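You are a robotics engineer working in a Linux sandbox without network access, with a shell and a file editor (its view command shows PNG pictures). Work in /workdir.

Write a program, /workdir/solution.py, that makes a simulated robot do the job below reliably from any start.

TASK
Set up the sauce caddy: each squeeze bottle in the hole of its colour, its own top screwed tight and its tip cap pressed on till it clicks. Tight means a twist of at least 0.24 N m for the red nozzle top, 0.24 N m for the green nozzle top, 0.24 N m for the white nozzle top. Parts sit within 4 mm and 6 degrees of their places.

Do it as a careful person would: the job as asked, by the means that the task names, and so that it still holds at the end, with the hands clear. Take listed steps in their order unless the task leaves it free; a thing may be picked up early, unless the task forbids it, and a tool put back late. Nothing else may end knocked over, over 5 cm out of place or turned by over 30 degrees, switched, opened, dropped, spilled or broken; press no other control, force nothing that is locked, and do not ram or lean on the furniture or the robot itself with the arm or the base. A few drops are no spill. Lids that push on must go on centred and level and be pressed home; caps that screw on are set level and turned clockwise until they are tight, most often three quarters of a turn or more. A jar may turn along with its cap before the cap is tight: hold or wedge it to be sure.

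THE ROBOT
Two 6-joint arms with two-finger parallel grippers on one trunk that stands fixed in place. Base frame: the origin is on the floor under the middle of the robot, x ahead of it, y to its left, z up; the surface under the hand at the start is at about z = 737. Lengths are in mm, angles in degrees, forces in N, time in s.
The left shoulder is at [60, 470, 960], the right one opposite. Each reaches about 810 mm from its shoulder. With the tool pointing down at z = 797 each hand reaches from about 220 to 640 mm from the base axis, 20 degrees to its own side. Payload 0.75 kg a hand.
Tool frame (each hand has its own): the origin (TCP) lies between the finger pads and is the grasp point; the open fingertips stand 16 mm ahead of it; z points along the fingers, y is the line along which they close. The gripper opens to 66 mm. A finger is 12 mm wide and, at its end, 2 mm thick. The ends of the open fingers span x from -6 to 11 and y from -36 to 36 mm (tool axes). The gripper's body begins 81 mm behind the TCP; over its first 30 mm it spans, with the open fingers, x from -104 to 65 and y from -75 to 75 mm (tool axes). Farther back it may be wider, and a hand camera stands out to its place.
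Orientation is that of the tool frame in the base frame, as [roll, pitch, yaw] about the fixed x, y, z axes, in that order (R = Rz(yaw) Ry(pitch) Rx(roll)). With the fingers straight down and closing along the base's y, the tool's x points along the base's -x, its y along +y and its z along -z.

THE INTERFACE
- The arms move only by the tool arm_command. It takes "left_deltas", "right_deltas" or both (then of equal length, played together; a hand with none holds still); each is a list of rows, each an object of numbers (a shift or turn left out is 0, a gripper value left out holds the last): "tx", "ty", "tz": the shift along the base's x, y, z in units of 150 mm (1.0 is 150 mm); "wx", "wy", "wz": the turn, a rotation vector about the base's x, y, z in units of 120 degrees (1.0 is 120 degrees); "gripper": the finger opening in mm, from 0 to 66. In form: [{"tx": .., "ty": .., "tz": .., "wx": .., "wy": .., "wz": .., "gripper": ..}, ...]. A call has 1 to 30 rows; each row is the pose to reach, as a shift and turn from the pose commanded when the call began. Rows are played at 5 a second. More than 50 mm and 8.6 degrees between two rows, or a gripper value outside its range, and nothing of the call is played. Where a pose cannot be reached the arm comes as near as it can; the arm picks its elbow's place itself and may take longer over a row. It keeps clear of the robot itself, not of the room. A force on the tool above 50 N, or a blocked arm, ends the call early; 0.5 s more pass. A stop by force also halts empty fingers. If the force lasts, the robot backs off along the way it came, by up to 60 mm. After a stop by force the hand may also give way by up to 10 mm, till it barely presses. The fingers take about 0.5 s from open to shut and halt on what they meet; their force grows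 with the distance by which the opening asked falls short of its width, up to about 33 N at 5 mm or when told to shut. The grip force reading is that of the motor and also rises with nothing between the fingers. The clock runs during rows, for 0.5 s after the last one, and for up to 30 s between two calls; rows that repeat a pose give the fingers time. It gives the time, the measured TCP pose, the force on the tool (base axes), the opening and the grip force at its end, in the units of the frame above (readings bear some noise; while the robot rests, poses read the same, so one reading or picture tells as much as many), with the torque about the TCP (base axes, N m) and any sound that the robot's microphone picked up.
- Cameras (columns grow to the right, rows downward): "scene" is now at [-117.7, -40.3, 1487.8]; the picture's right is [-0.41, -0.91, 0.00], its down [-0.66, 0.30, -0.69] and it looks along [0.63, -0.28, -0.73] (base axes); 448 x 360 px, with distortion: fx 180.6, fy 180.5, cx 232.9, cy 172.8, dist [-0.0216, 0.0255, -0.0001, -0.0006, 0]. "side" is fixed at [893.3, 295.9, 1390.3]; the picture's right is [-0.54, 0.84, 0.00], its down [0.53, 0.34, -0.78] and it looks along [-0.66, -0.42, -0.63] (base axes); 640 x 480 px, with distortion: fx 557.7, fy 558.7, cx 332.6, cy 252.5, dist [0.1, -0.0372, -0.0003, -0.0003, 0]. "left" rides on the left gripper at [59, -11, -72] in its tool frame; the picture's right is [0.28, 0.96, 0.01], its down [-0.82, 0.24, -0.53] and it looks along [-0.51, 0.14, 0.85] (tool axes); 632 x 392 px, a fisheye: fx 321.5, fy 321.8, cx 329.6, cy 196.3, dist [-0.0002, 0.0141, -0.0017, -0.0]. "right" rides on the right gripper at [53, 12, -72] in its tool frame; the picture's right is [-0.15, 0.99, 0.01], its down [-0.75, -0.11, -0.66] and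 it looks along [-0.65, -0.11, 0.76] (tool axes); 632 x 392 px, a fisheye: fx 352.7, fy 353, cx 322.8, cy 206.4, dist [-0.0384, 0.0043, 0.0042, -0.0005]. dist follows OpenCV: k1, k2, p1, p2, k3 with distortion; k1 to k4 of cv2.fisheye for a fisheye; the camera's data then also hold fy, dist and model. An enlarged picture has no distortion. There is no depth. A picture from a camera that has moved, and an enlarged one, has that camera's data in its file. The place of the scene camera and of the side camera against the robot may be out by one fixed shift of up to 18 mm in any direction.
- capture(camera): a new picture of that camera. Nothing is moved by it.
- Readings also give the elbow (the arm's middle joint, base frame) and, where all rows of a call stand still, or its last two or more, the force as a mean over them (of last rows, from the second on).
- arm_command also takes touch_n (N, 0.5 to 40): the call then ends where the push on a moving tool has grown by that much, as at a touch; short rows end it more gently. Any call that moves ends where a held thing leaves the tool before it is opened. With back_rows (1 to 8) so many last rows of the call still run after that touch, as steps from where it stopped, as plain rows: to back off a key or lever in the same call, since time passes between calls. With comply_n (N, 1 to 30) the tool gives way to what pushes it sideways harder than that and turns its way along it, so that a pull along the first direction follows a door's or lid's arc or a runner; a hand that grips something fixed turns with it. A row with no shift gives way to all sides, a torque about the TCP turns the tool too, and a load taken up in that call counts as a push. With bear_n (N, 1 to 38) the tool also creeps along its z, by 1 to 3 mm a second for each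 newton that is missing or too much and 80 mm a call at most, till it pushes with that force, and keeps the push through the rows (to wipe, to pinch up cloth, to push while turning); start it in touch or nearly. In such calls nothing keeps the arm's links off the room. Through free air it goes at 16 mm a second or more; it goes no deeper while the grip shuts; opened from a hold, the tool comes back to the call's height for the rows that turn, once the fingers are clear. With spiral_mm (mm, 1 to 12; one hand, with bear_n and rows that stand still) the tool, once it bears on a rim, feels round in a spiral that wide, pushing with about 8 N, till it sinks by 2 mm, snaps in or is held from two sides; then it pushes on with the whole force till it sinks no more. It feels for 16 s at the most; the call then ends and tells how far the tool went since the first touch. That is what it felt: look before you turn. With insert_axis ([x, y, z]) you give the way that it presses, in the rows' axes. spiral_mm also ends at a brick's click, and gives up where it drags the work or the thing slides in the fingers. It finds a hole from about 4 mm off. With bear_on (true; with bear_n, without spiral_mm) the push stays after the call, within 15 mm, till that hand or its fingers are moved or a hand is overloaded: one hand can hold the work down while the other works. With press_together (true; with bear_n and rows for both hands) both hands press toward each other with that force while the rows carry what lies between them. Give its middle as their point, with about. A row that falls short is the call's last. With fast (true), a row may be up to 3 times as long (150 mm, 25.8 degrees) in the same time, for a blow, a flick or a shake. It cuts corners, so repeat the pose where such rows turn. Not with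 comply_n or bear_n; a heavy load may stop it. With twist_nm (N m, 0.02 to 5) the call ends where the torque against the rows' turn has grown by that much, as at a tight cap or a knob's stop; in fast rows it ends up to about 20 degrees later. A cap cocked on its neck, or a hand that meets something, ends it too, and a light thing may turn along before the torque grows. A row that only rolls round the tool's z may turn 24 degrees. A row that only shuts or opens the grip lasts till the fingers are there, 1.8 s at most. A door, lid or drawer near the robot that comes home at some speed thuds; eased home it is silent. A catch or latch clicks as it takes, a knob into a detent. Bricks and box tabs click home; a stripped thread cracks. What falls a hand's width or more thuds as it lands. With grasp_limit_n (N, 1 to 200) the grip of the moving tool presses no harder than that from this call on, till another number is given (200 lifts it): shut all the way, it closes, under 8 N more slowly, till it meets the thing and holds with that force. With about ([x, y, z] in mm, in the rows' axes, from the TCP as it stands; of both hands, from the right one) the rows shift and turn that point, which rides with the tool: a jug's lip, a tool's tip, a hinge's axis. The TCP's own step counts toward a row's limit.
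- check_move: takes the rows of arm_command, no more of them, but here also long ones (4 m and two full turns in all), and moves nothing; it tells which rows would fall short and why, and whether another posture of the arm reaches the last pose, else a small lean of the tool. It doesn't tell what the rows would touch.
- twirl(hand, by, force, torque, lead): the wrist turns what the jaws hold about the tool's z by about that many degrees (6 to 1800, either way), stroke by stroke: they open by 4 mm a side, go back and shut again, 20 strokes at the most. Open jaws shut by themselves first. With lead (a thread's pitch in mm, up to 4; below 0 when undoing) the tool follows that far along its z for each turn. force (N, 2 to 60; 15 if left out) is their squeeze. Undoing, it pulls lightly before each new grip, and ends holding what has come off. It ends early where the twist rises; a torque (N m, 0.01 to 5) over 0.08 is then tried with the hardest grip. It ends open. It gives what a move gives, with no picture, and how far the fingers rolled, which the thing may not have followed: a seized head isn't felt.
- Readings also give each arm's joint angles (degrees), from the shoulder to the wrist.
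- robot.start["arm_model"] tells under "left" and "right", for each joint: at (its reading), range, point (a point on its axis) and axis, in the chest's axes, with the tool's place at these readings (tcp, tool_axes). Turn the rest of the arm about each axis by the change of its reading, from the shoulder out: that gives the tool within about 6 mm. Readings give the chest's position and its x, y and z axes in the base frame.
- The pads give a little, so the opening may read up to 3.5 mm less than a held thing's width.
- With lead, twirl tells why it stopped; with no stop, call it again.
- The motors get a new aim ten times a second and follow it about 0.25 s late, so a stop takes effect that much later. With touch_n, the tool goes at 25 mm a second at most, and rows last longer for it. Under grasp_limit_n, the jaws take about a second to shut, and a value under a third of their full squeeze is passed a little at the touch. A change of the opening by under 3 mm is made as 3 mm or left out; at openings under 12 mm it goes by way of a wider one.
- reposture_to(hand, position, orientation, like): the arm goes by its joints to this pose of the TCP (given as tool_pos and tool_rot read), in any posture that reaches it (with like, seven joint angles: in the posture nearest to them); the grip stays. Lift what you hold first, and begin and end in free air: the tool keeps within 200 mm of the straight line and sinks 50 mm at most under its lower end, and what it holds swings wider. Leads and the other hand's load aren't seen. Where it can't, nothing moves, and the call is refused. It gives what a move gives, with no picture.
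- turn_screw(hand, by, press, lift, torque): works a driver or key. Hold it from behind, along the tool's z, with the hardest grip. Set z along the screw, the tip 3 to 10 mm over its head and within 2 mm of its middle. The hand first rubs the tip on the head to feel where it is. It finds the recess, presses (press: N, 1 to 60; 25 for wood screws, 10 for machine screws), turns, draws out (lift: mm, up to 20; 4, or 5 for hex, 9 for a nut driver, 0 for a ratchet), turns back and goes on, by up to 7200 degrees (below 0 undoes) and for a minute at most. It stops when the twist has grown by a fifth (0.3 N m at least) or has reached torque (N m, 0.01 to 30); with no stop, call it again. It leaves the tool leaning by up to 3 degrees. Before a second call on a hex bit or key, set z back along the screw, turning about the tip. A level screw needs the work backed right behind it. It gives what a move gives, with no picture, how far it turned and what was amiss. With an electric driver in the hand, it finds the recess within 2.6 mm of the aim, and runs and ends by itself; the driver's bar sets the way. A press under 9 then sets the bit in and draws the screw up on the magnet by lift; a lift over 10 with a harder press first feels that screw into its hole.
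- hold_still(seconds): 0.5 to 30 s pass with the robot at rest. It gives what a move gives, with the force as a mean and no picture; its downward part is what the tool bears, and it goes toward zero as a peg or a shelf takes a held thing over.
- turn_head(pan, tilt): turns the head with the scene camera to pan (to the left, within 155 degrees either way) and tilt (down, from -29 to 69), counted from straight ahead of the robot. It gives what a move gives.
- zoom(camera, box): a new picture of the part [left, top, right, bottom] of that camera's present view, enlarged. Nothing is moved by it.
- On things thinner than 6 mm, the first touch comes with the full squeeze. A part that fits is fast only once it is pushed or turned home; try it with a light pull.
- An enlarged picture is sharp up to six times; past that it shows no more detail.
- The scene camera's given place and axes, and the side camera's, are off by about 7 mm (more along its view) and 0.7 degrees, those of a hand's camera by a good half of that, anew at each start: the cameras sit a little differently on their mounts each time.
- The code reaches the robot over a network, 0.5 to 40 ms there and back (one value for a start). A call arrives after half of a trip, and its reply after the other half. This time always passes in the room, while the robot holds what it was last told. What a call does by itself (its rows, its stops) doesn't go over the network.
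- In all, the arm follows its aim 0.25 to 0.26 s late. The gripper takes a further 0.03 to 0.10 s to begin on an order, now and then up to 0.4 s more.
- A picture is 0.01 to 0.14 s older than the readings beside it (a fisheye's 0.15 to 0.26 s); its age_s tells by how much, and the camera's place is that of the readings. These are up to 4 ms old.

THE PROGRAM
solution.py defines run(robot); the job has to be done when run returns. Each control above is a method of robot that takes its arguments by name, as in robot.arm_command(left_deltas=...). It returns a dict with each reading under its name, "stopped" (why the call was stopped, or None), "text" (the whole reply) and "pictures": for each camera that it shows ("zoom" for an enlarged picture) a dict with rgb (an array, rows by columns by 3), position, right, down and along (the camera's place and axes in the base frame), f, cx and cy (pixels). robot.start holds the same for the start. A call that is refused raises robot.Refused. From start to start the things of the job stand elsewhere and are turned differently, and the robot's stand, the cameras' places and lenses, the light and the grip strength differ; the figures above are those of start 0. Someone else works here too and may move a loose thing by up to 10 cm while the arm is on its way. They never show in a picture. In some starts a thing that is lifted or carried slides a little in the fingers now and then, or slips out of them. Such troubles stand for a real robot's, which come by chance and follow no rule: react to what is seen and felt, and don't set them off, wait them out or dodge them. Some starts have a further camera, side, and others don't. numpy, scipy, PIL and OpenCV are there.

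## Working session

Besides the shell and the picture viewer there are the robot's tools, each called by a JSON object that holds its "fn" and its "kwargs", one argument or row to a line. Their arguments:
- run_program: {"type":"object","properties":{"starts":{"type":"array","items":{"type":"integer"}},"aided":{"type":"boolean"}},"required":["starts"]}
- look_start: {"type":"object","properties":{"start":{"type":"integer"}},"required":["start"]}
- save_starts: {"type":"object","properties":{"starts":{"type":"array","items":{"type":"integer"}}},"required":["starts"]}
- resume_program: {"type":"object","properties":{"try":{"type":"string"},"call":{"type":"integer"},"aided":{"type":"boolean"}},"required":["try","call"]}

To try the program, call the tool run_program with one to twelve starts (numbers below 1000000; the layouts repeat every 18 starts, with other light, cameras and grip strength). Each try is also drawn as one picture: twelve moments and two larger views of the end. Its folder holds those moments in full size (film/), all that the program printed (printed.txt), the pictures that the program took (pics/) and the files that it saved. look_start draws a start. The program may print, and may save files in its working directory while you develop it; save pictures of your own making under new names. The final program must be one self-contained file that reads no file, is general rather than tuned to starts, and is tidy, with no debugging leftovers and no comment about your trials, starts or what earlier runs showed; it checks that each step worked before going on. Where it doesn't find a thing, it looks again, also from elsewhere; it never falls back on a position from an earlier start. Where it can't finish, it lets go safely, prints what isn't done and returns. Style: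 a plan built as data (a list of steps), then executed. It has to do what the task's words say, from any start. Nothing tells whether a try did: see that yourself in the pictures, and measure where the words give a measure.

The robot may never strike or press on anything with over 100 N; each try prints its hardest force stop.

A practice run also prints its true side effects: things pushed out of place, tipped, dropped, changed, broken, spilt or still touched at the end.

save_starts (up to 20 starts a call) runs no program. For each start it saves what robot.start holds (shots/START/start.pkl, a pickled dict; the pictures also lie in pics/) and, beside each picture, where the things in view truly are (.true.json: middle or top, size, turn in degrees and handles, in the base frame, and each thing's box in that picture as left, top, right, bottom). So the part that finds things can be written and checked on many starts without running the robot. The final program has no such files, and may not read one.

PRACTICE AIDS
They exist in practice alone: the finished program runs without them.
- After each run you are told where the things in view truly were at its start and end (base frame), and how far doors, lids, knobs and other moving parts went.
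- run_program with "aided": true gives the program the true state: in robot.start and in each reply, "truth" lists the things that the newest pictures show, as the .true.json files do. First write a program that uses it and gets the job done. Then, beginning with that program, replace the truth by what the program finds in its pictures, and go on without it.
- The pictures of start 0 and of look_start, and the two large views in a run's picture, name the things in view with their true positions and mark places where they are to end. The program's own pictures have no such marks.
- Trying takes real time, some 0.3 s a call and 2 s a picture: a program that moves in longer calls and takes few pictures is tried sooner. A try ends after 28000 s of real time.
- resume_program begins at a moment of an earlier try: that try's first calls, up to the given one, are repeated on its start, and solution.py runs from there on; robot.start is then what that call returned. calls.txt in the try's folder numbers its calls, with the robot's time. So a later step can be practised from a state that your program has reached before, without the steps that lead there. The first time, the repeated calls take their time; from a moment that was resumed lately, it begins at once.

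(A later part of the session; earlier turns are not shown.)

```bash
cd /workdir && cat dev/src/85_fit.py dev/src/90_job.py
```

```text
# ---------------------------------------------------------------- putting the parts together

# heights on the base: where a part meets it, where it rests and where it is home; how near it must be set
Joint = namedtuple("Joint", "mouth rest home slack")
JOINTS = {TOP: Joint(132.0, 125.5, 119.5, 0.8), CAP: Joint(47.0, 37.2, 35.7, 0.5)}
PITCH, STROKE, OVERRUN = 4.0, 160.0, 45.0
BLUR = 3.5  # how far the height of a top on its bottle may be misjudged
UPRIGHT = 3.0  # the most that a bottle may lean while it is worked on
SNUG, TIGHT, FIRM = 0.12, 0.34, 0.45  # N m as read at the wrist: the first drag, the least that counts, the aim
# into a hole: the bottle's foot toward the robot, its height over the plate and its lean
ENTRY = [(-4, 6, 6), (-4, 2, 6), (-4, -2, 6), (-4, -3, 6), (-2, -3.5, 6), (0, -4, 6), (1.5, -5, 6), (3, -6, 5.5),
         (2.5, -8, 4), (1.5, -11, 2), (0, -14, 0), (0, -18, 0)]


class Fitter(Handler):
    """Sets, screws, presses and inserts."""

    def sits_on(self, thing, base, height):
        """Whether a part sits straight on its base, at most that high."""
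        pose = self.relative(thing, base)
        return norm(pose.p[:2]) < 2.5 and angle(pose.axis, Z) < 10 and pose.p[2] < height

    def set_on(self, thing, base):
        """Lowers a held top or cap onto its base and leaves it there."""
        arm, joint = thing.parent, JOINTS[thing.shape]

        def goal(height, offset=np.zeros(3)):
            return self.carrying(thing, self.pose(base)(height * Z) + offset, self.pose(base).axis)

        for attempt in range(5):
            self.glide(arm, goal(joint.mouth + 9))
            self.check_hold(arm, thing)
            if self.in_view(arm, base, self.posture(arm)) > 35:
                self.find_whole(arm, base, 0.5)
            self.settle(arm, goal(joint.mouth + 2.5), joint.slack, 1.5, 1.5, Z, self.belief[thing].p, tries=8)
            feel = [goal(joint.mouth - 3, (1 + attempt / 2) * rz(phi) @ X) for phi in range(0, 361, 60) if attempt]
            self.trace(arm, [goal(joint.mouth - 1), goal(joint.mouth - 3), *feel, goal(joint.rest - 1)])
            self.check_hold(arm, thing)
            if self.sits_on(thing, base, joint.mouth - 3):
                break
        else:
            raise Trouble(f"the {thing.name} doesn't go onto the {base.name}")
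        if not self.sits_on(thing, base, joint.rest + 1):
            self.glide(arm, goal(joint.rest - 1), step=3)
        self.let_go(thing, base)
        self.find_whole(arm, thing, 0.5)
        self.sight(arm, base)
        if not self.sits_on(thing, base, joint.mouth - 2):
            raise Trouble(f"the {thing.name} doesn't sit on the {base.name}")
        self.place(thing, base, Pose(joint.rest * Z), [0.4, 0.4, 1, 1, 1, 1])

    def from_above(self, arm, pose, hold, solids, opening, rolls):
        """A posture a little over a part, from which the hand can come down on it and roll; or None."""
        way = self.choose(arm, [(0, [tool + 30 * Z, tool]) for tool in spins(pose, hold)], solids, opening)
        if way and self.room(arm, [np.r_[q[:5], roll] for q in way[1] for roll in rolls], solids, opening).min() > 3:
            return np.r_[way[1][0][:5], rolls[0]]

    def screw_start(self, arm, pose, solids):
        rolls = 20 * arm.sign - 100 + np.linspace(0, STROKE + OVERRUN, 12)
        return self.from_above(arm, pose, Pose(15 * Z, pointing(0, 0)), solids, 60, rolls)

    def press_start(self, arm, pose, solids):
        return self.from_above(arm, pose, Pose((CAP.height + 16) * Z, pointing(0, 0)), solids, 30, [0])

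    def screw(self, arm, top):
        """Turns a top clockwise, stroke by stroke, till it is down and tight."""
        bottle, joint = top.parent, JOINTS[TOP]
        start = self.screw_start(arm, self.pose(top), self.obstacles(arm, [top]))
        if start is None:
            raise Trouble(f"the {top.name} can't be turned where it is")
        self.grip(arm, 60)
        self.travel(arm, start)
        twist = 0.0
        for _ in range(10):
            self.unsettle(top, [0.1, 0.1, 0.7], 0.3)
            self.find_whole(arm, top, 0.7)
            if twist > TIGHT or angle(self.pose(top).axis, Z) > 2 * UPRIGHT:
                break
            pose, tool = self.pose(top), self.pose(arm)
            goal = Pose(pose(16 * Z), swing(tool.axis, -self.pose(bottle).axis) @ tool.R)
            if norm(goal.p - tool.p) > 8:
                self.glide(arm, goal + Z)
            self.settle(arm, goal, 0.9, 2.5, 1.0, tries=5)
            twist = self.stroke(arm, top)
            self.roll(arm, start[5] - arm.q[5])
        self.glide(arm, self.pose(arm) + 45 * Z, step=12)
        if twist <= TIGHT or not self.sits_on(top, bottle, joint.home + BLUR):
            raise Trouble(f"the {top.name} doesn't get tight")
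        self.place(top, bottle, Pose(joint.home * Z), [0.15, 0.15, 1, 0.2, 0.2, 1])
        top.fastened = True

    def stroke(self, arm, top):
        """Grips a top, turns it in steps that shorten as it drags, and lets go; gives the greatest twist."""
        self.relax(arm)
        self.grip(arm, 0, grasp_limit_n=200)
        self.expect_width(arm, top)
        start, width, twists = arm.q[5], arm.opening, [self.roll(arm, 2, push=8)]
        while twists[-1] < FIRM and arm.q[5] - start < STROKE + (OVERRUN if twists[-1] > SNUG else -10):
            slipping = sum(twist > 2 * SNUG for twist in twists) > 14 or arm.opening < width - 1.5
            if slipping or len(twists) > 45:
                break
            twists.append(self.roll(arm, np.interp(twists[-1], [SNUG, 2 * SNUG], [5, 2], left=12)))
        height = self.belief[top].p[2] - JOINTS[TOP].home
        self.belief.nudge(top, np.r_[-min((arm.q[5] - start) * PITCH / 360, height) * Z, 0, 0, 0])
        self.grip(arm, 60)
        self.relax(arm)
        return max(twists)

    def press(self, arm, cap):
        """Presses a cap home with the shut fingertips."""
        top, joint = cap.parent, JOINTS[CAP]
        start = self.press_start(arm, self.pose(cap), self.obstacles(arm, [cap]))
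        if start is None:
            raise Trouble(f"the {cap.name} can't be pressed where it is")

        def over(gap):
            return Pose(self.pose(cap)((CAP.height + gap) * Z), arm.tool(start).R) @ Pose([-3.6, 0, -16])

        self.grip(arm, 30)
        self.travel(arm, start)
        self.find_whole(arm, top, 0.5)
        self.find_again(arm, cap, 0.3, 1)
        self.glide(arm, over(7))
        self.grip(arm, 2)
        self.settle(arm, over(2), 1, 1.5, 1.5)
        clicks = self.clicks
        self.glide(arm, over(-2))
        force = self.push(arm, 36, lambda: self.clicks > clicks)
        self.glide(arm, self.pose(arm) + 25 * Z)
        self.grip(arm, 40)
        self.find_whole(arm, top, 1)
        self.find_again(arm, cap, 1, 1)
        most = joint.rest + 0.5 if self.clicks > clicks else (joint.rest + joint.home) / 2 * (force > 30)
        if not self.sits_on(cap, top, most):
            raise Trouble(f"the {cap.name} doesn't click")
        self.place(cap, top, Pose(joint.home * Z), [0.15, 0.15, 0.3, 0.5, 0.5, 1])
        cap.fastened = True

    def push(self, arm, most, enough):
        """Pushes down harder and harder till it is enough, and eases off again; gives the last force."""
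        q, rest, height = arm.q, arm.aim, arm.reading.p[2]
        last, felt = arm.tool(rest), [0.0]
        for force in range(6, most + 22, 3):
            aim = arm.tool(rest + arm.strain(q, -force * Z))
            reply = self.command(arm, [last.gap(aim)] * 2)
            last, felt = aim, [felt[-1], reply[arm.side + "_force"][2]]
            if reply["stopped"] or enough() or np.mean(felt) > most or arm.reading.p[2] < height - 8:
                break
        if not reply["stopped"]:
            self.command(arm, [last.gap(arm.tool(rest)) * share for share in (0.5, 1, 1)])
        arm.lead = np.zeros(6)
        return np.mean(felt)

    def peer(self, arm, thing):
        """Moves a hand aside till its camera sees a thing past what it holds, and measures the thing."""
        paths = [self.line(arm, self.posture(arm), self.pose(arm) + rz(phi) @ [far, 0, up], 15)
                 for (far, up), phi in product(((85, 15), (50, 30), (10, 60)), range(0, 360, 30))]
        solids, load, planned = self.obstacles(arm), self.load(arm), self.pose(thing)
        paths = [path for path in paths if path and self.room(arm, path, solids, load=load).min() > 10]
        if paths:
            self.follow(arm, max(paths, key=lambda path: min(90, self.in_view(arm, thing, path[-1])) - 3 * len(path)))
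        if self.in_view(arm, thing, self.posture(arm)) > 30:
            self.find_again(arm, thing, [1, 1, 0.1], 0.2)
        if norm(self.pose(thing).p - planned.p) > 15:
            raise Trouble(f"the {thing.name} has moved")

    def insert(self, bottle):
        """Leans a held bottle's foot into its hole, rights it and lowers it to the bottom."""
        arm = bottle.parent
        toward = unit((arm.shoulder - self.pose(arm).p) * [1, 1, 0])

        def goal(shift, height, lean):
            return self.carrying(bottle, self.hole(bottle).p + shift * toward + height * Z,
                                 unit(Z + math.tan(math.radians(lean)) * toward))

        for _ in range(4):
            self.glide(arm, goal(0, LIFT, 0), step=10)
            self.peer(arm, self.caddy)
            self.check_hold(arm, bottle)
            self.glide(arm, goal(0, LIFT, 0), step=12)
            self.glide(arm, goal(-4, 9, 6), step=6)
            self.check_hold(arm, bottle)
            self.sight(arm, self.caddy)
            self.settle(arm, goal(*ENTRY[0]), 1.2, 2, 1.5, Z, self.belief[bottle].p, tries=3)
            self.trace(arm, [goal(*point) for point in ENTRY[1:]])
            self.check_hold(arm, bottle)
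            if self.in_hole(bottle, -5):
                break
        else:
            raise Trouble(f"the {bottle.name} doesn't go into its hole")
        self.glide(arm, goal(0, -HOLE_DEPTH - 1, 0), step=5)
        self.let_go(bottle, self.caddy)
        self.unsettle(self.caddy, [1.5, 1.5, 0], [0, 0, 0.5])
        self.find_again(arm, bottle, 1.5, 1)
        self.sight(arm, self.caddy)
        if not self.stowed(bottle):
            raise Trouble(f"the {bottle.name} doesn't stand in its hole")


# ---------------------------------------------------------------- the job

Step = namedtuple("Step", "title kit done act")
STEADYING = [(i + j, backed(hold_at(BOTTLE, height, pointing(0, tilt)), 5))
             for (i, height), (j, tilt) in product(enumerate((74, 70, 80)), enumerate((86, 81)))]
PATIENCE = 9  # failures that one bottle's steps may have


class Job(Fitter):
    """One hand steadies each bottle on the board while the other fits its top and cap; then it goes into the caddy."""

    def __init__(self, robot):
        super().__init__(robot)
        self.holder, self.worker = self.arms
        self.calibrated, self.staged, self.checked = set(), None, False

    # the first look

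    def look_round(self):
        for arm in self.arms:
            self.park(arm)
        self.survey()
        for pan in -25, 25:
            if not self.caddy.known:
                self.survey(pan)
        if not self.caddy.known:
            raise Trouble("the caddy is not in sight")

    def learn_arms(self):
        for arm in self.arms:
            if arm not in self.calibrated:
                self.calibrate(arm)
                self.calibrated.add(arm)
        self.look_round()
        tops = [self.middle(kit.top) for kit in self.kits.values() if kit.top.known]
        self.holder, self.worker = sorted(self.arms, key=lambda arm: -sum(norm(top - arm.shoulder) for top in tops))

    # the steps for one bottle

    def loose(self, kit):
        """The top and the cap as far as they are still to be fetched."""
        return [part for part, base in ((kit.top, kit.bottle), (kit.cap, kit.top)) if part.parent is not base]

    def find_parts(self, kit):
        for part in kit:
            if not part.known:
                self.search(part)

    def prepare_parts(self, kit):
        """Looks at the loose parts from near, and moves those that the working hand can't take as they lie."""
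        for part in self.loose(kit):
            if not part.inspected:
                self.inspect(part)
                if not next(self.ways(self.worker, part, without=[kit.bottle]), None):
                    self.shift(part, self.worker)

    def steadying(self, kit, pose):
        """The way for the holding hand to a bottle at a pose, if the other hand can do all its work there."""
        solids = self.obstacles(self.holder, [kit.bottle, self.worker])
        ways = [(cost, self.reach_for(self.holder, BOTTLE, pose, hold, solids)) for cost, hold in STEADYING]
        ways = sorted((Way(cost + way[0], self.holder, way[1]) for cost, way in ways if way), key=lambda way: way.cost)
        return next((way for way in ways[:3 if self.caution else 6] if self.workable(kit, pose, way.postures[1])), None)

    def workable(self, kit, pose, holding):
        """Whether the working hand can fetch, screw and press beside the holding arm's posture."""
        arm, top = self.worker, pose @ Pose(JOINTS[TOP].home * Z)
        seats = {TOP: pose @ Pose(JOINTS[TOP].rest * Z), CAP: top @ Pose(JOINTS[CAP].rest * Z)}
        more = self.arm_solids(self.holder, holding, 52) + [Solid(pose, *solid) for solid in BOTTLE.solids]
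        solids = self.obstacles(arm, [*kit, self.holder]) + more
        if self.screw_start(arm, top, solids) is None or self.press_start(arm, seats[CAP], solids) is None:
            return False
        for part in self.loose(kit):
            more += [Solid(top, *solid) for solid in TOP.solids if part is kit.cap]
            if not next(self.ways(arm, part, seats[part.shape], 10, more=more, without=[kit.bottle]), None):
                return False
        return True

    def suits(self, kit, pose):
        with self.cautious():
            return self.steadying(kit, pose)

    def work_cost(self, point):
        near, far = (norm((point - arm.shoulder)[:2]) for arm in (self.worker, self.holder))
        return math.inf if near > 535 or far > 760 else abs(near - 440) / 12 + max(0, far - 640) / 10

    def stage(self, kit):
        """Stands a bottle where both hands can work on it, and clears the holding hand's lane for that."""
        spot = min(level_grid(self.board, BOARD[0] - 45, BOARD[1] - 45, 15).reshape(-1, 3), key=self.work_cost)
        lane = spot + np.outer(np.arange(0, 240, 15), unit((self.holder.shoulder - spot) * [1, 1, 0]))
        gap = {thing: np.linalg.norm((lane - self.middle(thing))[:, :2], axis=1).min() - thing.shape.height / 2
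               for thing in self.things[1:] if thing.known and thing.parent is self.floor and thing is not kit.bottle}
        hindering = sorted((thing for thing in gap if gap[thing] < 90 or thing in kit), key=gap.get)
        while not self.try_staging(kit):
            if not hindering:
                raise Trouble(f"there is no place to work on the {kit.bottle.name}")
            thing = hindering.pop(0)
            self.shift(thing, self.holder if thing.shape is BOTTLE else self.worker)
        self.staged = kit

    def try_staging(self, kit):
        bottle, pose = kit.bottle, self.pose(kit.bottle)
        if angle(pose.axis, Z) < 3 and self.work_cost(pose.p) < 7 and self.suits(kit, pose):
            return True
        arms = self.get_at(bottle)
        for point in self.free_places(bottle, self.work_cost)[:16]:
            seat = Pose(point, self.board.R)
            if self.suits(kit, seat) and self.fetch(bottle, arms, seat):
                self.set_down(bottle, seat)
                return True
        return False

    def steadied(self, kit):
        return kit.bottle.parent is self.holder and angle(self.pose(kit.bottle).axis, Z) < UPRIGHT

    def release(self, bottle):
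        if bottle.parent is self.holder:
            self.park(self.worker)
            self.find_again(self.leave(bottle), bottle, 0.3, 0.2)

    def steady(self, kit):
        self.release(kit.bottle)
        way = self.steadying(kit, self.pose(kit.bottle))
        if way is None:
            raise Trouble(f"the {kit.bottle.name} can't be held where it stands")
        self.take(kit.bottle, way)
        self.check_hold(self.holder, kit.bottle)

    def put_on(self, part, base):
        joint = JOINTS[part.shape]
        if not self.fetch(part, [self.worker], self.pose(base) @ Pose(joint.rest * Z), joint.mouth - joint.rest):
            raise Trouble(f"there is no way to bring the {part.name} to the {base.name}")
        self.set_on(part, base)

    def stow(self, kit):
        bottle = kit.bottle
        self.release(bottle)
        seat = self.hole(bottle) @ Pose(-HOLE_DEPTH * Z)
        if not self.fetch(bottle, self.arms, seat, HOLE_DEPTH):
            self.shift(bottle, self.nearest_arm(seat.p))
            if not self.fetch(bottle, self.arms, seat, HOLE_DEPTH):
                raise Trouble(f"there is no way to bring the {bottle.name} to its hole")
        self.insert(bottle)
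        self.checked = False

    # when a step has failed, and at the end

    def clear_hands(self):
        """Puts down what is held, draws the hands back and parks them."""
        self.staged = None
        for arm in self.worker, self.holder:
            if self.held(arm):
                self.put_away(self.held(arm))
            if not self.parked(arm):
                self.grip(arm, min(66, arm.opening + 14), grasp_limit_n=200)
                path = self.line(arm, self.posture(arm), backed(self.pose(arm), 40) + 15 * Z, 12)
                if path and self.room(arm, path[-1], self.obstacles(arm)) > 10:
                    self.follow(arm, path)
            self.park(arm)

    def start_over(self):
        if self.caddy in self.missed:
            self.seek(self.panorama(), self.caddy)
        self.clear_hands()
        self.look_round()
        self.checked = True


def make_plan(job):
    """All steps in their order. Each can tell whether it is done, so the plan can be taken up again anywhere."""
    def steps_for(colour):
        kit = bottle, top, cap = job.kits[colour]
        return [
            Step(f"prepare the {colour} top and cap", kit, lambda: all(part.inspected for part in job.loose(kit)),
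                 lambda: job.prepare_parts(kit)),
            Step(f"stand the {colour} bottle at a work place", kit, lambda: cap.fastened or job.staged is kit,
                 lambda: job.stage(kit)),
            Step(f"hold the {colour} bottle", kit, lambda: cap.fastened or job.steadied(kit),
                 lambda: job.steady(kit)),
            Step(f"set the {colour} top on", kit, lambda: top.parent is bottle, lambda: job.put_on(top, bottle)),
            Step(f"screw the {colour} top tight", kit, lambda: top.fastened, lambda: job.screw(job.worker, top)),
            Step(f"set the {colour} cap on", kit, lambda: cap.parent is top, lambda: job.put_on(cap, top)),
            Step(f"press the {colour} cap home", kit, lambda: cap.fastened, lambda: job.press(job.worker, cap)),
            Step(f"put the {colour} bottle into its hole", kit, lambda: job.stowed(bottle), lambda: job.stow(kit))]

    plan = [Step("learn how the arms truly stand", None, lambda: len(job.calibrated) == 2, job.learn_arms)]
    plan += [Step(f"find the {colour} parts", kit, lambda kit=kit: all(part.known for part in kit),
                  lambda kit=kit: job.find_parts(kit)) for colour, kit in job.kits.items()]
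    for colour in sorted(job.holes, key=lambda colour: abs(job.holes[colour][0])):
        plan += steps_for(colour)
    return plan + [Step("clear the hands and look the work over", None, lambda: job.checked, job.start_over)]


def attempt(job, act):
    """Runs an action; gives whether it worked."""
    try:
        act()
        return True
    except (Trouble, job.robot.Refused) as trouble:
        print("trouble:", trouble)
        return False


def execute(job, plan):
    """Does the first open step again and again. A bottle that keeps failing waits for the others."""
    failures = Counter()
    while True:
        steps = [step for step in plan if failures[step.kit] < PATIENCE and not step.done()]
        if not steps or failures[None] >= PATIENCE:
            return
        step = min(steps, key=lambda step: failures[step.kit] // 3 if step.kit else 0)
        job.whim = 3.0 * failures[step.kit]
        print(step.title)
        if not attempt(job, step.act):
            failures[step.kit] += 1
            while failures[None] < PATIENCE and not attempt(job, job.start_over):
                failures[None] += 1
                job.whim += 3.0


def run(robot):
    job = Job(robot)
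    if not any(attempt(job, job.look_round) for _ in range(3)):
        print("not done: nothing was moved, since the work was not found")
        return
    plan = make_plan(job)
    execute(job, plan)
    attempt(job, job.clear_hands)
    undone = [step.title for step in plan if not step.done()]
    print("not done: " + "; ".join(undone) if undone else "all three bottles stand in the caddy, closed and capped")
```

```bash
cd /workdir && cat dev/src/dbg.py dev/src/dbgrun.py dev/lg.sh dev/util.py dev/sub.py dev/replay.py
```

```text
# ---- dev only
import pickle, time
np.set_printoptions(precision=2, suppress=True, linewidth=200)
class Logged:
    def __init__(s, robot):
        s.robot, s.start, s.Refused = robot, robot.start, robot.Refused; s.state = {}; s.truth = {}; s.n = 0; s.rec('start', {}, robot.start)
    def rec(s, name, kw, r):
        s.state.update({k: v for k, v in r.items() if k.startswith(('left', 'right', 'time'))})
        s.truth.update({t['name']: t for t in r.get('truth') or []}); s.last_truth = {t['name']: t for t in r.get('truth') or []}
        d = {k: v for k, v in r.items() if k != 'pictures'}
        d['pictures'] = {c: {k: (cv2.imencode('.png', v[..., ::-1])[1] if k == 'rgb' else v) for k, v in p.items()} for c, p in r.get('pictures', {}).items()}
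        d['state'] = dict(s.state)
        with open('log.pkl', 'ab') as f: pickle.dump((name, kw, d), f)
    def __getattr__(s, name):
        def f(**kw):
            s.n += 1; r = getattr(s.robot, name)(**kw); s.rec(name, kw, r)
            ex = [l for l in r['text'].split('\n') if l and not l.startswith(('left_', 'right_', 'chest', 'head', 'time_s', 'left joints', 'right joints'))] if name not in ('zoom', 'capture') else []
            if r.get('stopped') or ex: LOG('  #%d' % s.n, name, r.get('stopped'), ex)
            return r
        return f
def LOG(*a):
    with open('log.txt', 'a') as f: f.write(' '.join(map(str, a)) + '\n')
_locate, _observe, _measure = locate, Belief.observe, Rig.measure
DBG = {}
def locate(view, shape, colour, guess, doubt, covers=(), turns=None):
    DBG['args'] = a = view, shape, colour, guess, doubt, covers, turns; DBG['fit'] = _locate(*a); return DBG['fit']
def observe(s, *a):
    DBG['surprise'] = _observe(s, *a); return DBG['surprise']
Belief.observe = observe
def measure(s, view, shape, colour, where, *a, **k):
    DBG['surprise'] = -1; t0 = time.process_time(); r = _measure(s, view, shape, colour, where, *a, **k); f = DBG['fit']; guess = DBG['args'][3]
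    DBG['k'] = DBG.get('k', 0) + 1; nm = next((t.name for t in s.things if t.shape is (shape.parts[0][0] if isinstance(shape, Joined) else shape) and t.colour == colour), type(shape).__name__)
    im = np.ascontiguousarray(view.rgb[..., ::-1])
    for pose, col, rad in ((guess, (255, 100, 0), 6), (f.pose, (0, 255, 255) if r else (0, 0, 255), 10)):
        px = view.trace(shape.contour(pose, view.eye), DBG['args'][5])[1]
        for u in px[view.shows(px)]: cv2.circle(im, (int(u[0] * 8), int(u[1] * 8)), rad, col, -1, cv2.LINE_AA, 3)
    txt = 'v%03d #%d %s %s %s %.2f n%d s%.1f' % (DBG['k'], s.robot.n, view.arm.side if view.arm else 'scene', nm, 'ok' if r else 'FAIL', f.score, view.shows(px).sum(), DBG['surprise'])
    cv2.putText(im, txt, (4, 20), 0, .6, (0, 0, 0), 4); cv2.putText(im, txt, (4, 20), 0, .6, (255, 255, 0), 1); cv2.imwrite('v%03d.jpg' % DBG['k'], im)
    with open('fits.pkl', 'ab') as fh:
        pickle.dump(dict(k=DBG['k'], n=s.robot.n, name=nm, colour=colour, cam=(view.pose.p, view.pose.R), guess=(guess.p, guess.R), fit=(f.pose.p, f.pose.R), doubt=DBG['args'][4], score=f.score, ok=bool(r),
                         covers=[(next((n for n, v in globals().items() if v is sh), getattr(sh,'opening',None)), p.p, p.R) for sh, p in DBG['args'][5]], turns=DBG['args'][6],
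                         shape=next((n for n, v in globals().items() if v is shape), None), parts=[(next(n for n, v in globals().items() if v is sh), p.p, p.R) for sh, p in getattr(shape, 'parts', [])]), fh)
    LOG('   ', txt, 'moved', centred(shape, guess).gap(centred(shape, f.pose)).round(1), 'd%.0f' % norm(f.pose(shape.middle) - view.eye), '%.1fs' % (time.process_time() - t0))
    return r
Rig.measure = measure

_settle=Rig.settle
def settle(s,arm,pose,across,along,tilt,axis=None,point=(0,0,0),tries=6):
    n0=s.robot.n; g0=(s.pose(arm)@Pose(point)).gap(pose@Pose(point)); r=_settle(s,arm,pose,across,along,tilt,axis,point,tries)
    LOG('    settle',arm.side,(across,along,tilt),g0[:3].round(1),'->',(s.pose(arm)@Pose(point)).gap(pose@Pose(point)).round(1),'in',s.robot.n-n0,'miss %.1f'%r); return r
Rig.settle=settle
import io, base64, zlib, copy
def _ids(): return {id(v):k for k,v in globals().items() if isinstance(v,(Lathe,Caddy)) or (isinstance(v,type) and v.__module__==Pose.__module__)}
def dump(rig,*more):
    ids=_ids()
    class Pk(pickle.Pickler):
        def persistent_id(s,o): return 'robot' if isinstance(o,Logged) else 'none' if isinstance(o,np.ndarray) and o.size>60000 else ids.get(id(o))
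    b=io.BytesIO(); Pk(b).dump((rig,rig.robot.n,rig.robot.truth,DBG.get('k',0))+more); open('ck_%d.txt'%rig.robot.n,'w').write('CK=%r\n'%base64.b64encode(zlib.compress(b.getvalue())))
    LOG('checkpoint',rig.robot.n)
def restore(robot):
    rb=Logged(robot)
    class Up(pickle.Unpickler):
        def persistent_load(s,k): return rb if k=='robot' else None if k=='none' else globals()[k]
    rig,rb.n,rb.truth,DBG['k'],*more=Up(io.BytesIO(zlib.decompress(base64.b64decode(CK)))).load(); return (rig,*more)

NAMES={BOTTLE:'%s squeeze bottle',TOP:'%s nozzle top',CAP:'%s tip cap'}
def now(job): return '#%d t%.0f'%(job.robot.n,job.robot.state.get('time_s',0))
def err(job,thing):
    t=job.robot.last_truth.get('wooden sauce caddy' if thing.shape is CADDY else NAMES[thing.shape]%thing.colour)
    if t and 'centre' in t: return 'err %s tilt %s/%.1f'%((job.pose(thing)([0,0,33] if thing.shape is CADDY else thing.shape.middle)-t['centre']).round(1),t.get('tilt'),angle(job.pose(thing).axis,Z))
    return ''
def traced(cls,name,before=None,after=None):
    f=getattr(cls,name)
    def g(s,*a,**k):
        if before: LOG('  '+now(s),name,before(s,*a,**k))
        r=f(s,*a,**k)
        if after: LOG('  '+now(s),name,'->',after(s,r,*a,**k))
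        return r
    setattr(cls,name,g)
def rel(P): return '%s lean %.1f'%(P.p.round(1),angle(P.axis,Z))
traced(Handler,'take',lambda s,t,w:'%s %s c%.0f q%s tilt %.0f'%(t.name,w.arm.side,w.cost,w.postures[1].round(),angle(w.arm.tool(w.postures[1]).axis,-Z)),lambda s,r,t,w:'width %.1f'%w.arm.opening)
traced(Handler,'shift',lambda s,t,w:t.name)
traced(Handler,'let_go',lambda s,t,p:'%s at %s q%s'%(t.name,rel(s.pose(p).inv@s.pose(t)),t.parent.q.round()))
traced(Handler,'check_hold',None,lambda s,r,a,t:'%s slid %.1f mid %s ax %s w%.1f'%(t.name,r,s.belief[t](t.shape.middle).round(1),s.belief[t].axis.round(2),a.opening))
traced(Fitter,'sits_on',None,lambda s,r,t,b,h:'%s %s %s (<%.1f)'%(r,t.name,rel(s.relative(t,b)),h))
traced(Fitter,'stroke',None,lambda s,r,a,t:'twist %.2f q5 %.0f h %.1f'%(r,a.q[5],s.belief[t].p[2]))
traced(Fitter,'push',None,lambda s,r,a,*x:'F %d clicks %d'%(r,s.clicks))
traced(Surveyor,'seek',None,lambda s,r,v,t:'%s %s %s %s'%(t.name,r,r and s.middle(t).round(),r and err(s,t)))
traced(Surveyor,'inspect',None,lambda s,r,t:'%s %s ax %s'%(t.name,s.middle(t).round(),s.pose(t).axis.round(2)))
traced(Surveyor,'calibrate',None,lambda s,r,a:'%s %s'%(a.side,s.belief[a,'error']))
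traced(Planner,'travel',None,lambda s,r,a,g:'%s %s'%(a.side,g.round()))
_sight=Rig.sight
def sight(s,arm,thing,**k):
    r=_sight(s,arm,thing,**k); e=err(s,thing)
    if e: LOG('       ',e)
    return r
Rig.sight=sight
_trace=Rig.trace
def trace(s,arm,poses):
    r=_trace(s,arm,poses); t=s.held(arm)
    LOG('  '+now(s),'trace short by',s.pose(arm).gap(poses[-1]).round(1),'F',r[arm.side+'_force'],'hole '+rel(s.hole(t).inv@s.pose(t)) if t and t.shape is BOTTLE else ''); return r
Rig.trace=trace
_roll=Rig.roll
def roll(s,arm,degrees,*a,**k):
    return _roll(s,arm,degrees,*a,**k)
Rig.roll=roll
_print=print; JOB=[]
def print(*a):
    m=' '.join(map(str,a)); LOG('==',now(JOB[0]),m)
    if m.startswith(('trouble','not done','all three')):
        _print(now(JOB[0]),m[:150])
        if m.startswith('trouble'):
            DBG['troubles']=DBG.get('troubles',0)+1
            if DBG['troubles']>=MAX_TROUBLES: raise SystemExit
    else: dump(JOB[0])
_init=Job.__init__
def init(s,robot): _init(s,robot); JOB.append(s)
Job.__init__=init
_run=run; MAX_TROUBLES=6
def run(robot):
    try:
        if 'CK' in globals():
            job,=restore(robot); JOB.append(job); plan=make_plan(job); execute(job,plan); attempt(job,job.clear_hands); print('not done:',[s.title for s in plan if not s.done()])
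        else: _run(Logged(robot))
    except SystemExit: _print('gave up')
    except Exception:
        import traceback; LOG(traceback.format_exc()); _print(traceback.format_exc()[-400:])
_push=Fitter.push
def push(s,arm,*a):
    _c=s.command; p0=arm.reading; o=s.other(arm); o0=o.reading
    def c(*a,**k):
        r=_c(*a,**k); LOG('      push F',r[arm.side+'_force'],'d',p0.gap(arm.reading).round(1),'w',arm.opening,'other',o0.gap(o.reading)[:3].round(1),r[o.side+'_force']); return r
    s.command=c
    try: return _push(s,arm,*a)
    finally: del s.command
Fitter.push=push
#!/bin/bash
# lg.sh RUN START [from] [to] [a]: the log between call numbers; a = with fits
f=$(ls -d /workdir/runs/$(printf %03d $1)_start$2)/log.txt
awk -v a=${3:-0} -v b=${4:-99999} '{ if (match($0,/#[0-9]+/)) n=substr($0,RSTART+1,RLENGTH-1)+0; if (n>=a && n<=b) print }' $f | grep -v checkpoint | if [ "$5" = a ]; then cat; else grep -v "settle\|travel\|^        err\| ok 0\.\|push F\|roll [0-9] \|roll 12 "; fi | sed 's/  */ /g; s/\[ /[/g' | cut -c1-${W:-170}
import pickle,sys,glob,time,os
from scipy.optimize import least_squares
for _f in sorted(glob.glob('/workdir/dev/src/[1-8][0-9]_*.py')): exec(compile(open(_f).read(),_f,'exec'))
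np.set_printoptions(precision=2,suppress=True,linewidth=200)
def load(run,start='*',pics=True):
    d=glob.glob(f'/workdir/runs/{int(run):03d}_start{start}')[0]; out=[]
    with open(d+'/log.pkl','rb') as f:
        while True:
            try: n,kw,r=pickle.load(f)
            except EOFError: break
            if pics:
                for p in r.get('pictures',{}).values(): p['rgb']=cv2.imdecode(p['rgb'],1)[...,::-1].copy()
            out.append((n,kw,r))
    return out
SG={'left':np.array([-1,1,1,-1,1,-1.]),'right':np.ones(6)}
def rpose(st,h): return Pose(st[h+'_tool_pos'],from_angles(*st[h+'_tool_rot']))
def rq(st,h): return np.delete(np.array(st[h+'_joint angles']),2)*SG[h]
def tpose(truth,name):
    t=next(t for t in truth if t['name']==name); c=np.array(t['centre'])
    return Pose(c-[0,0,t['size'][2]/2],rz(t['yaw']))
def draw(v,shape,pose,im=None,col=(0,255,255),covers=(),r=8):
    im=np.ascontiguousarray(v.rgb[...,::-1]) if im is None else im
    px=v.trace(shape.contour(pose,v.eye),covers)[1]
    for u in px[v.shows(px)]: cv2.circle(im,(int(round(u[0]*8)),int(round(u[1]*8))),r,col,-1,cv2.LINE_AA,3)
    return im
def label(im,s,y=16): cv2.putText(im,s,(4,y),0,.55,(0,0,0),3); cv2.putText(im,s,(4,y),0,.55,(255,255,0),1); return im
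def sheet(ims,cols,w,out='/workdir/dev/m.png'):
    ims=[cv2.resize(a,(w,int(a.shape[0]*w/a.shape[1])),interpolation=cv2.INTER_AREA) for a in ims]; rows=[]
    for i in range(0,len(ims),cols):
        r=ims[i:i+cols]; c=np.zeros((max(a.shape[0] for a in r),w*cols,3),np.uint8)
        for j,a in enumerate(r): c[:a.shape[0],j*w:j*w+w]=a
        rows.append(c)
    cv2.imwrite(out,np.vstack(rows))
def fits(run,start='*'):
    """[(record, View)] of all measured fits of a run"""
    d=glob.glob(f'/workdir/runs/{int(run):03d}_start{start}')[0]; L=load(run,start); out=[]
    with open(d+'/fits.pkl','rb') as f:
        while True:
            try: out.append(pickle.load(f))
            except EOFError: break
    pics=[i for i,(n,kw,r) in enumerate(L) if n in('zoom','capture')]
    first=min(r['n'] for r in out); calls=[l.split() for l in open(d+'/calls.txt')]; off=len(calls)-(len(L)-1)
    res=[]
    for r in out:
        i=r.get('pn',r['n'])-off; P=L[i][2].get('pictures')
        if P: res.append((r,View(list(P.values())[0],Pose(*r['cam'])),L[i][2]))
    return res
def sub(f,a,b,n=1):
    p='/workdir/dev/src/'+f; s=open(p).read(); assert a in s,(f,a); open(p,'w').write(s.replace(a,b,n))
"""python3 dev/replay.py RUN START : replays a run's replies into the present solution.py (in /tmp/replay) while the calls agree in name"""
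import sys,os,glob,pickle,cv2
d=glob.glob(f'/workdir/runs/{int(sys.argv[1]):03d}_start{sys.argv[2]}')[0]; src=open('/workdir/solution.py').read()
os.makedirs('/tmp/replay',exist_ok=True); os.chdir('/tmp/replay'); [os.remove(f) for f in glob.glob('*')]
fh=open(d+'/log.pkl','rb')
def nxt(name):
    try: n,kw,r=pickle.load(fh)
    except EOFError: print('end of log at',name); os._exit(0)
    if n!=name: print('diverged',n,name); os._exit(0)
    for p in r.get('pictures',{}).values(): p['rgb']=cv2.imdecode(p['rgb'],1)[...,::-1].copy()
    return r
class R:
    class Refused(Exception): pass
    def __init__(s): s.start=nxt('start')
    def __getattr__(s,n): return lambda **kw: nxt(n)
G={'__name__':'sol'}; exec(compile(src,'solution.py','exec'),G); G['run'](R())
```

```bash
cd /workdir && sed -i 's/| grep -v checkpoint |/| grep -v "checkpoint\\|stops so far" |/' dev/lg.sh && dev/lg.sh 32 1 915 975 a | cut -c1-190; python3 dev/t3.py 32 | cut -c1-200 | head -50
```

```text
 #919 t1474 take -> width 51.5
 v207 #921 right white bottle FAIL 0.43 n98 s-1.0 moved [-4.3 -1.5 1.7 -1.9 -3.6 -2.3] d83 0.5s
 err [4.4 -1. 28.7] tilt 0/0.9
 v208 #922 right white bottle FAIL 0.52 n134 s-1.0 moved [-2.8 -1.6 -10.5 -0.6 2.6 0. ] d89 0.7s
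 err [4.4 -1. 28.7] tilt 0/0.9
 v209 #923 right white bottle ok 0.44 n93 s0.5 moved [-4.6 -1.4 3.4 -2.1 -4. -0.4] d82 0.9s
 err [1.3 -3.1 32.2] tilt 0/5.0
 #923 t1476 check_hold -> white bottle slid 10.6 mid [22.8 -0.7 19.4] ax [-0.6 0.04 -0.8 ] w42.1
 #924 t1484 travel -> right [46. 35. 71. -20. 39. 37.]
 v210 #925 right white bottle FAIL 0.46 n94 s-1.0 moved [-1. -0.1 -0.4 0.5 3.1 0.5] d81 0.6s
 err [4.1 -5. 32.8] tilt 5/0.1
 v211 #926 right white bottle FAIL 0.47 n92 s-1.0 moved [-0.4 -0.1 -0.6 0.5 4.5 0.5] d82 0.8s
 err [4.1 -5. 32.8] tilt 5/0.1
 v212 #927 right white bottle ok 0.47 n93 s0.2 moved [-1.1 -0.1 -0.4 0.4 3.1 -1.2] d81 1.0s
 err [1.9 -4.9 32.5] tilt 5/3.2
 #927 t1484 check_hold -> white bottle slid 9.0 mid [24.7 0.1 18.5] ax [-0.64 0.01 -0.77] w42.1
 v213 #930 right caddy ok 0.82 n99 s1.4 moved [-1.7 -0.3 -0.2 -0.4 0.2 0.1] d228 0.3s
 err [1.3 -3.2 4.1] tilt 0/0.1
 v214 #931 right white bottle FAIL 0.54 n92 s-1.0 moved [0.5 -0.3 1.7 -1.6 2.5 1.5] d81 0.6s
 err [5.3 -2. 32.6] tilt 6/0.9
 v215 #932 right white bottle FAIL 0.48 n94 s-1.0 moved [-0.8 -0.2 -1.4 -1.4 4.1 -0.6] d81 0.9s
 err [5.3 -2. 32.6] tilt 6/0.9
 v216 #933 right white bottle ok 0.46 n94 s0.3 moved [-0.8 -0.3 -1.4 -1.3 4.1 -0.6] d81 1.0s
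 err [3. -2.8 31.2] tilt 6/3.7
 #933 t1490 check_hold -> white bottle slid 11.8 mid [27.3 0.2 17.9] ax [-0.7 0.01 -0.72] w42.1
 v217 #936 right white bottle FAIL 0.50 n88 s-1.0 moved [-1.2 0.3 0.7 -1.1 -1.9 0.9] d80 0.6s
 err [-1.5 -5.2 31.7] tilt 4/6.6
 v218 #937 right white bottle FAIL 0.51 n90 s-1.0 moved [-1. 0.2 0.6 -1. -2.1 0. ] d80 0.8s
 err [-1.5 -5.2 31.7] tilt 4/6.6
 v219 #938 right white bottle ok 0.51 n89 s0.1 moved [-0.9 0.2 0.6 -1. -2. -0.2] d80 0.9s
 err [-1.7 -5.3 31.4] tilt 4/7.9
 #938 t1497 check_hold -> white bottle slid 4.9 mid [26.9 0.2 17.3] ax [-0.68 0.04 -0.73] w42.1
 v220 #939 right caddy FAIL 0.00 n7 s-1.0 moved [0. 0. 0. 0. 0. 0.] d180 0.0s
 err [-0.7 -7.2 4.1] tilt 0/0.1
 settle right (1.2, 2, 1.5) [-6. -0.2 -6. ] -> [-0.3 0.5 0.5 -0.5 0.3 1.1] in 2 miss 0.8
 #942 t1506 trace short by [1.2 -0. -4.1 -0. 0.1 -0.5] F [-6.5, -4.4, 8.4] hole [0.3 -0.9 -13.9] lean 0.0
 v221 #943 right white bottle FAIL 0.46 n87 s-1.0 moved [1.3 0.3 0.7 0.7 3. 41.9] d81 0.6s
 err [2.6 -3.8 31.1] tilt 5/0.1
 v222 #944 right white bottle FAIL 0.48 n115 s-1.0 moved [-0.8 0.1 -8.5 0. -0.3 -3.3] d83 0.8s
 err [2.6 -3.8 31.1] tilt 5/0.1
 v223 #945 right white bottle ok 0.46 n87 s0.1 moved [0.1 0.3 1.3 -0.3 1.3 7. ] d80 0.9s
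 err [2.3 -3.7 32.4] tilt 5/1.2
 #945 t1506 check_hold -> white bottle slid 3.5 mid [26.2 0.5 16.2] ax [-0.7 0.04 -0.72] w42.1
 #946 t1510 let_go white bottle at [70.3 18.9 38. ] lean 3.2 q[47. 38. 80. -43. 22. 63.]
 v224 #948 right white bottle FAIL 0.70 n49 s5.0 moved [-4.6 -4.9 -2.1 -1.2 6.3 14.3] d79 0.5s
 err [9.3 0.9 34. ] tilt 0/3.3
 v225 #950 right white bottle FAIL 0.39 n184 s-1.0 moved [-8. 2.5 3.7 -3.1 1.6 -35.8] d118 0.6s
 err [10.3 -2.1 34. ] tilt 0/3.3
 v226 #951 right white bottle ok 0.46 n187 s1.6 moved [-9.6 -1.2 0.1 -0.8 1.8 -3.1] d116 0.9s
 err [0.3 -3.7 34.1] tilt 0/1.4
 v227 #952 right caddy ok 0.68 n87 s2.9 moved [2. 3.7 -0.4 0.1 0.3 -1.2] d202 0.3s
 err [0.2 -4.6 4.1] tilt 0/0.1
== #952 t1514 trouble: the white bottle doesn't stand in its hole
 #955 t1523 travel -> right [9. -21. 97. 0. 103. -1.]
 v228 #963 scene caddy ok 0.86 n207 s1.5 moved [0.7 1.5 0.8 0.1 0. -0.4] d948 0.2s
 v229 #963 scene red bottle ok 0.82 n304 s1.6 moved [1.5 -0.2 0.2 0.3 0.5 0.9] d951 0.4s
 v230 #963 scene green bottle ok 0.82 n303 s0.9 moved [0.2 -0.4 0.1 0.4 0.2 0.3] d926 0.4s
 v231 #963 scene white bottle FAIL 0.33 n313 s-1.0 moved [-0.1 0.8 0. -3.1 -0.7 20.5] d886 0.4s
 v232 #963 scene white bottle ok 0.37 n267 s0.5 moved [-1.9 -1.7 3.1 0.1 -0. 0.4] d908 0.3s
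 #963 t1524 seek -> white bottle True [255. 389. 765.] err [-259.9 433.2 -55.6] tilt 0/89.9
== #963 t1524 put the white bottle into its hole
 #963 t1524 take white bottle left c47 q[15. 22. 143. -43. 46. -34.] tilt 36
 #965 t1542 travel -> left [21. 11. 140. -33. 58. -43.]
 v233 #966 left white bottle FAIL 0.23 n271 s-1.0 moved [-0.7 -1.2 -1.1 -1.7 0.2 -0.7] d144 0.4s
 err [-259.9 433.2 -55.6] tilt 0/89.9
 v234 #967 left white bottle FAIL 0.24 n275 s-1.0 moved [-3.2 -1.4 -0.5 0.1 -0. -3.5] d144 0.5s
 err [-259.9 433.2 -55.6] tilt 0/89.9
== #967 t1542 trouble: the white bottle is not where it should be
 #970 t1551 travel -> left [-9. -21. 97. -0. 103. 1.]
1 green 2:.03 14:.05 25:.06 38:.06 49:.02 62:.05 74:.09 86:.04 98:.05 110:.04 122:.01 134:.06 147:.03 159:.05 | w43.7 tilt 0 holder [0 0 0 0 0 0] | 160:.07 172:.00 184:.08 196:.06 209:.08 220:.04 232:
1 red 1:.03 13:.02 25:.07 37:.03 49:.03 62:.03 74:.05 86:.01 98:.07 110:.00 122:.10 134:-.01 146:.06 158:.02 | w44.5 tilt 1 holder [-1 -1 0 0 0 0] | 160:.07 172:.13 177:.11 189:.03 200:.10 212:.12 217
1 white 1:.06 13:.06 26:.09 38:.03 50:.03 62:.03 74:.02 86:.06 98:.04 111:.00 123:.04 135:.04 147:.02 159:.02 | w43.4 tilt 2 holder [0 0 0 0 0 0] | 161:.04 173:.06 185:.02 196:.09 208:.10 220:.11 232:
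12 green 1:.08 13:.04 25:.03 37:.06 49:.01 62:.06 73:.11 85:.07 98:.09 110:.14 114:.08 126:.03 138:.09 150:.05 | w44.2 tilt 1 holder [1 0 0 0 0 0] | 152:.07 164:.05 176:.07 188:.08 200:.04 212:.04 224
12 red 1:.08 13:.03 25:.11 37:.11 50:.10 62:.11 74:.03 86:.08 98:.06 110:.08 122:.03 134:.06 146:.07 159:.04 | w43.6 tilt 0 holder [2 0 0 0 0 0] | 160:.06 172:.02 185:.00 196:.04 208:.04 221:.05 233:.
12 white 1:.04 13:.03 25:.10 37:.12 42:.13 47:.11 59:.02 71:.11 83:.02 95:.15 99:.08 111:.13 115:.12 121:.12 125:.09 138:.13 143:.04 154:.11 | w43.6 tilt 1 holder [-1 -1 -1 0 0 0] | 156:.07 168:.02 18
14 green 1:.02 13:.04 25:.11 37:.01 49:.10 61:.04 73:.05 85:.06 97:.08 109:.01 121:.04 133:.07 145:.06 158:.07 | w44.5 tilt 0 holder [0 0 0 0 0 0] | 159:.14 164:.04 176:.06 188:.06 199:.10 211:.11 223
14 red 2:.05 13:.06 25:.03 37:.06 50:.05 62:.01 74:.07 86:.06 98:.05 110:.11 122:.04 134:.08 146:.06 158:.08 | w44.3 tilt 1 holder [1 1 0 0 0 0] | 159:.06 171:.09 183:.05 195:.08 207:.08 219:.07 231:.
14 white 1:.05 13:.08 25:.07 37:.06 49:.08 61:.09 73:.10 85:.08 97:.04 109:.05 122:.07 133:.03 145:.06 158:.02 | w43.7 tilt 1 holder [-2 -1 1 0 0 0] | 159:.08 171:.02 183:.08 195:.04 207:.07 219:.02 2
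17 green 1:.05 13:.10 25:.06 37:.05 49:.10 62:.05 73:.11 85:.07 97:.04 110:.05 122:.04 134:.09 146:.08 158:.11 | w43.9 tilt 2 holder [-2 -1 1 0 0 0] | 159:.05 171:.10 183:.10 195:.02 207:.06 219:.08 2
17 red 1:.09 13:.02 25:.02 37:.10 50:.05 61:.04 73:.05 85:.04 98:.01 110:.09 122:.07 134:.10 146:.05 158:.05 | w44.4 tilt 0 holder [-2 -1 0 0 0 0] | 160:.05 172:.03 184:.09 195:.12 201:.06 213:.11 224
17 white 1:.08 14:.03 25:.02 37:.11 50:.05 61:.10 73:.03 86:.05 97:.09 110:.05 122:.02 134:.02 145:.06 158:.04 | w44.4 tilt 1 holder [0 0 0 0 0 0] | 160:.06 172:.07 184:.07 196:.02 207:.05 220:.12 225
3 green 1:.09 13:.08 25:.03 37:.04 50:.06 61:.01 73:.05 86:.02 97:.10 109:.02 122:.02 134:.03 146:.01 158:.07 | w43.6 tilt 2 holder [-1 -1 1 0 0 0] | 160:.06 172:.06 183:.04 195:.04 208:.05 219:.06 23
3 red 1:.06 13:.09 25:.02 37:.04 49:.09 61:.08 73:.08 85:.12 90:.07 102:.03 114:.06 126:.10 138:.04 150:.06 | w44.2 tilt 1 holder [-1 0 0 0 0 0] | 151:.07 164:.06 176:.02 187:.05 200:.08 212:.05 224:.
3 white 1:.01 13:.09 25:.01 37:.09 49:.04 61:.11 73:.07 85:.09 97:.07 109:.02 121:.08 133:.08 145:.05 157:.00 | w43.7 tilt 1 holder [-2 -1 0 0 0 0] | 159:-.01 171:.05 183:.06 195:.08 207:.06 219:.03 2
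4 green 1:.12 6:.08 18:.09 30:.12 35:.08 47:.09 59:.06 71:.09 83:.08 95:.08 107:.11 119:.11 131:.11 142:.06 154:.12 | w44.0 tilt 0 holder [-2 -1 0 0 0 0] | 156:.11 168:.11 180:.07 192:.09 204:.09 216:
4 red 1:.08 13:.11 25:.03 37:.11 49:.11 61:.10 73:.04 85:.12 91:.04 102:.10 115:.00 127:.09 139:.04 151:.03 | w44.4 tilt 0 holder [-2 -1 0 0 0 0] | 152:.03 164:.05 176:.08 188:.04 200:.10 213:-.02 224
4 white 1:.13 6:.00 18:.03 30:.04 42:.11 55:.04 66:.07 79:.04 91:.04 103:.04 115:.00 128:.03 139:.06 152:-.01 | w44.0 tilt 0 holder [0 0 0 0 0 0] | 153:.07 165:.08 178:.04 190:.05 201:.05 213:.10 226:
6 green 1:.03 13:.05 25:.09 37:.10 49:.10 61:.10 73:.07 85:.08 97:.10 109:.05 121:.05 133:.08 145:.10 157:.05 | w44.2 tilt 1 holder [-2 -1 0 0 0 0] | 159:.03 170:.16 175:.08 187:.10 199:.09 210:.11 22
6 red 1:.01 13:.07 25:.04 37:.05 49:.11 61:.10 74:.10 85:.10 97:.09 109:.06 122:.05 134:.06 146:.06 158:.07 | w44.5 tilt 0 holder [0 0 0 0 0 0] | 159:.08 172:.02 184:.01 195:.13 200:.13 205:.14 209:.1
6 white 1:.02 13:.02 25:.05 37:.02 49:.01 61:.02 73:.05 85:.07 97:.07 109:.06 122:.01 133:.10 145:.03 157:.05 | w44.2 tilt 1 holder [-1 0 1 0 0 0] | 159:.11 171:.05 183:.08 195:.11 207:.10 219:.08 231
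8 green 1:.11 13:.11 25:.02 37:.05 49:.06 61:.03 73:.05 85:.06 97:.10 109:.09 121:.01 133:.01 145:.10 157:.07 | w43.5 tilt 0 holder [0 0 0 0 0 0] | 159:.02 171:.03 183:.05 195:.05 207:.03 219:.00 231:
8 red 1:.04 13:.02 25:.04 38:.04 50:-.03 62:.00 74:.04 85:.06 97:.08 109:.01 121:.04 133:.07 145:.05 157:.02 | w43.9 tilt 0 holder [-1 -1 0 0 0 0] | 159:.01 171:.07 183:.06 195:.04 207:.04 219:.03 231
8 white 1:.05 13:.02 25:.10 37:.02 49:.05 61:.06 73:.02 86:.04 97:.03 109:.06 122:.09 134:.07 146:.06 158:.05 | w43.5 tilt 0 holder [-2 0 0 0 0 0] | 159:.09 172:.09 184:.06 195:.05 208:.09 219:.02 231
9 green 2:.01 13:.06 25:.07 37:.05 49:.05 61:.04 73:.04 85:.00 97:-.01 110:.04 121:.02 134:.02 146:.04 158:.05 | w44.1 tilt 0 holder [-1 0 0 0 0 0] | 160:.03 172:.02 184:.02 196:.01 207:.01 220:.05 23
9 red 2:.01 13:.04 25:.10 38:.06 49:.10 61:.01 74:.00 85:.04 97:.03 110:.09 122:-.04 134:.05 146:.01 158:.04 | w44.5 tilt 1 holder [0 0 0 0 0 0] | 159:.08 171:.04 183:.05 195:.12 200:.09 212:.13 217:.
9 white 1:.04 13:.09 25:.04 37:.05 49:.00 61:.08 74:.09 85:.06 97:.10 110:.03 122:.04 134:.07 146:.00 158:-.02 | w44.5 tilt 1 holder [-1 -1 0 0 0 0] | 160:.05 172:.03 184:.01 195:.01 208:.04 220:.06 2
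```

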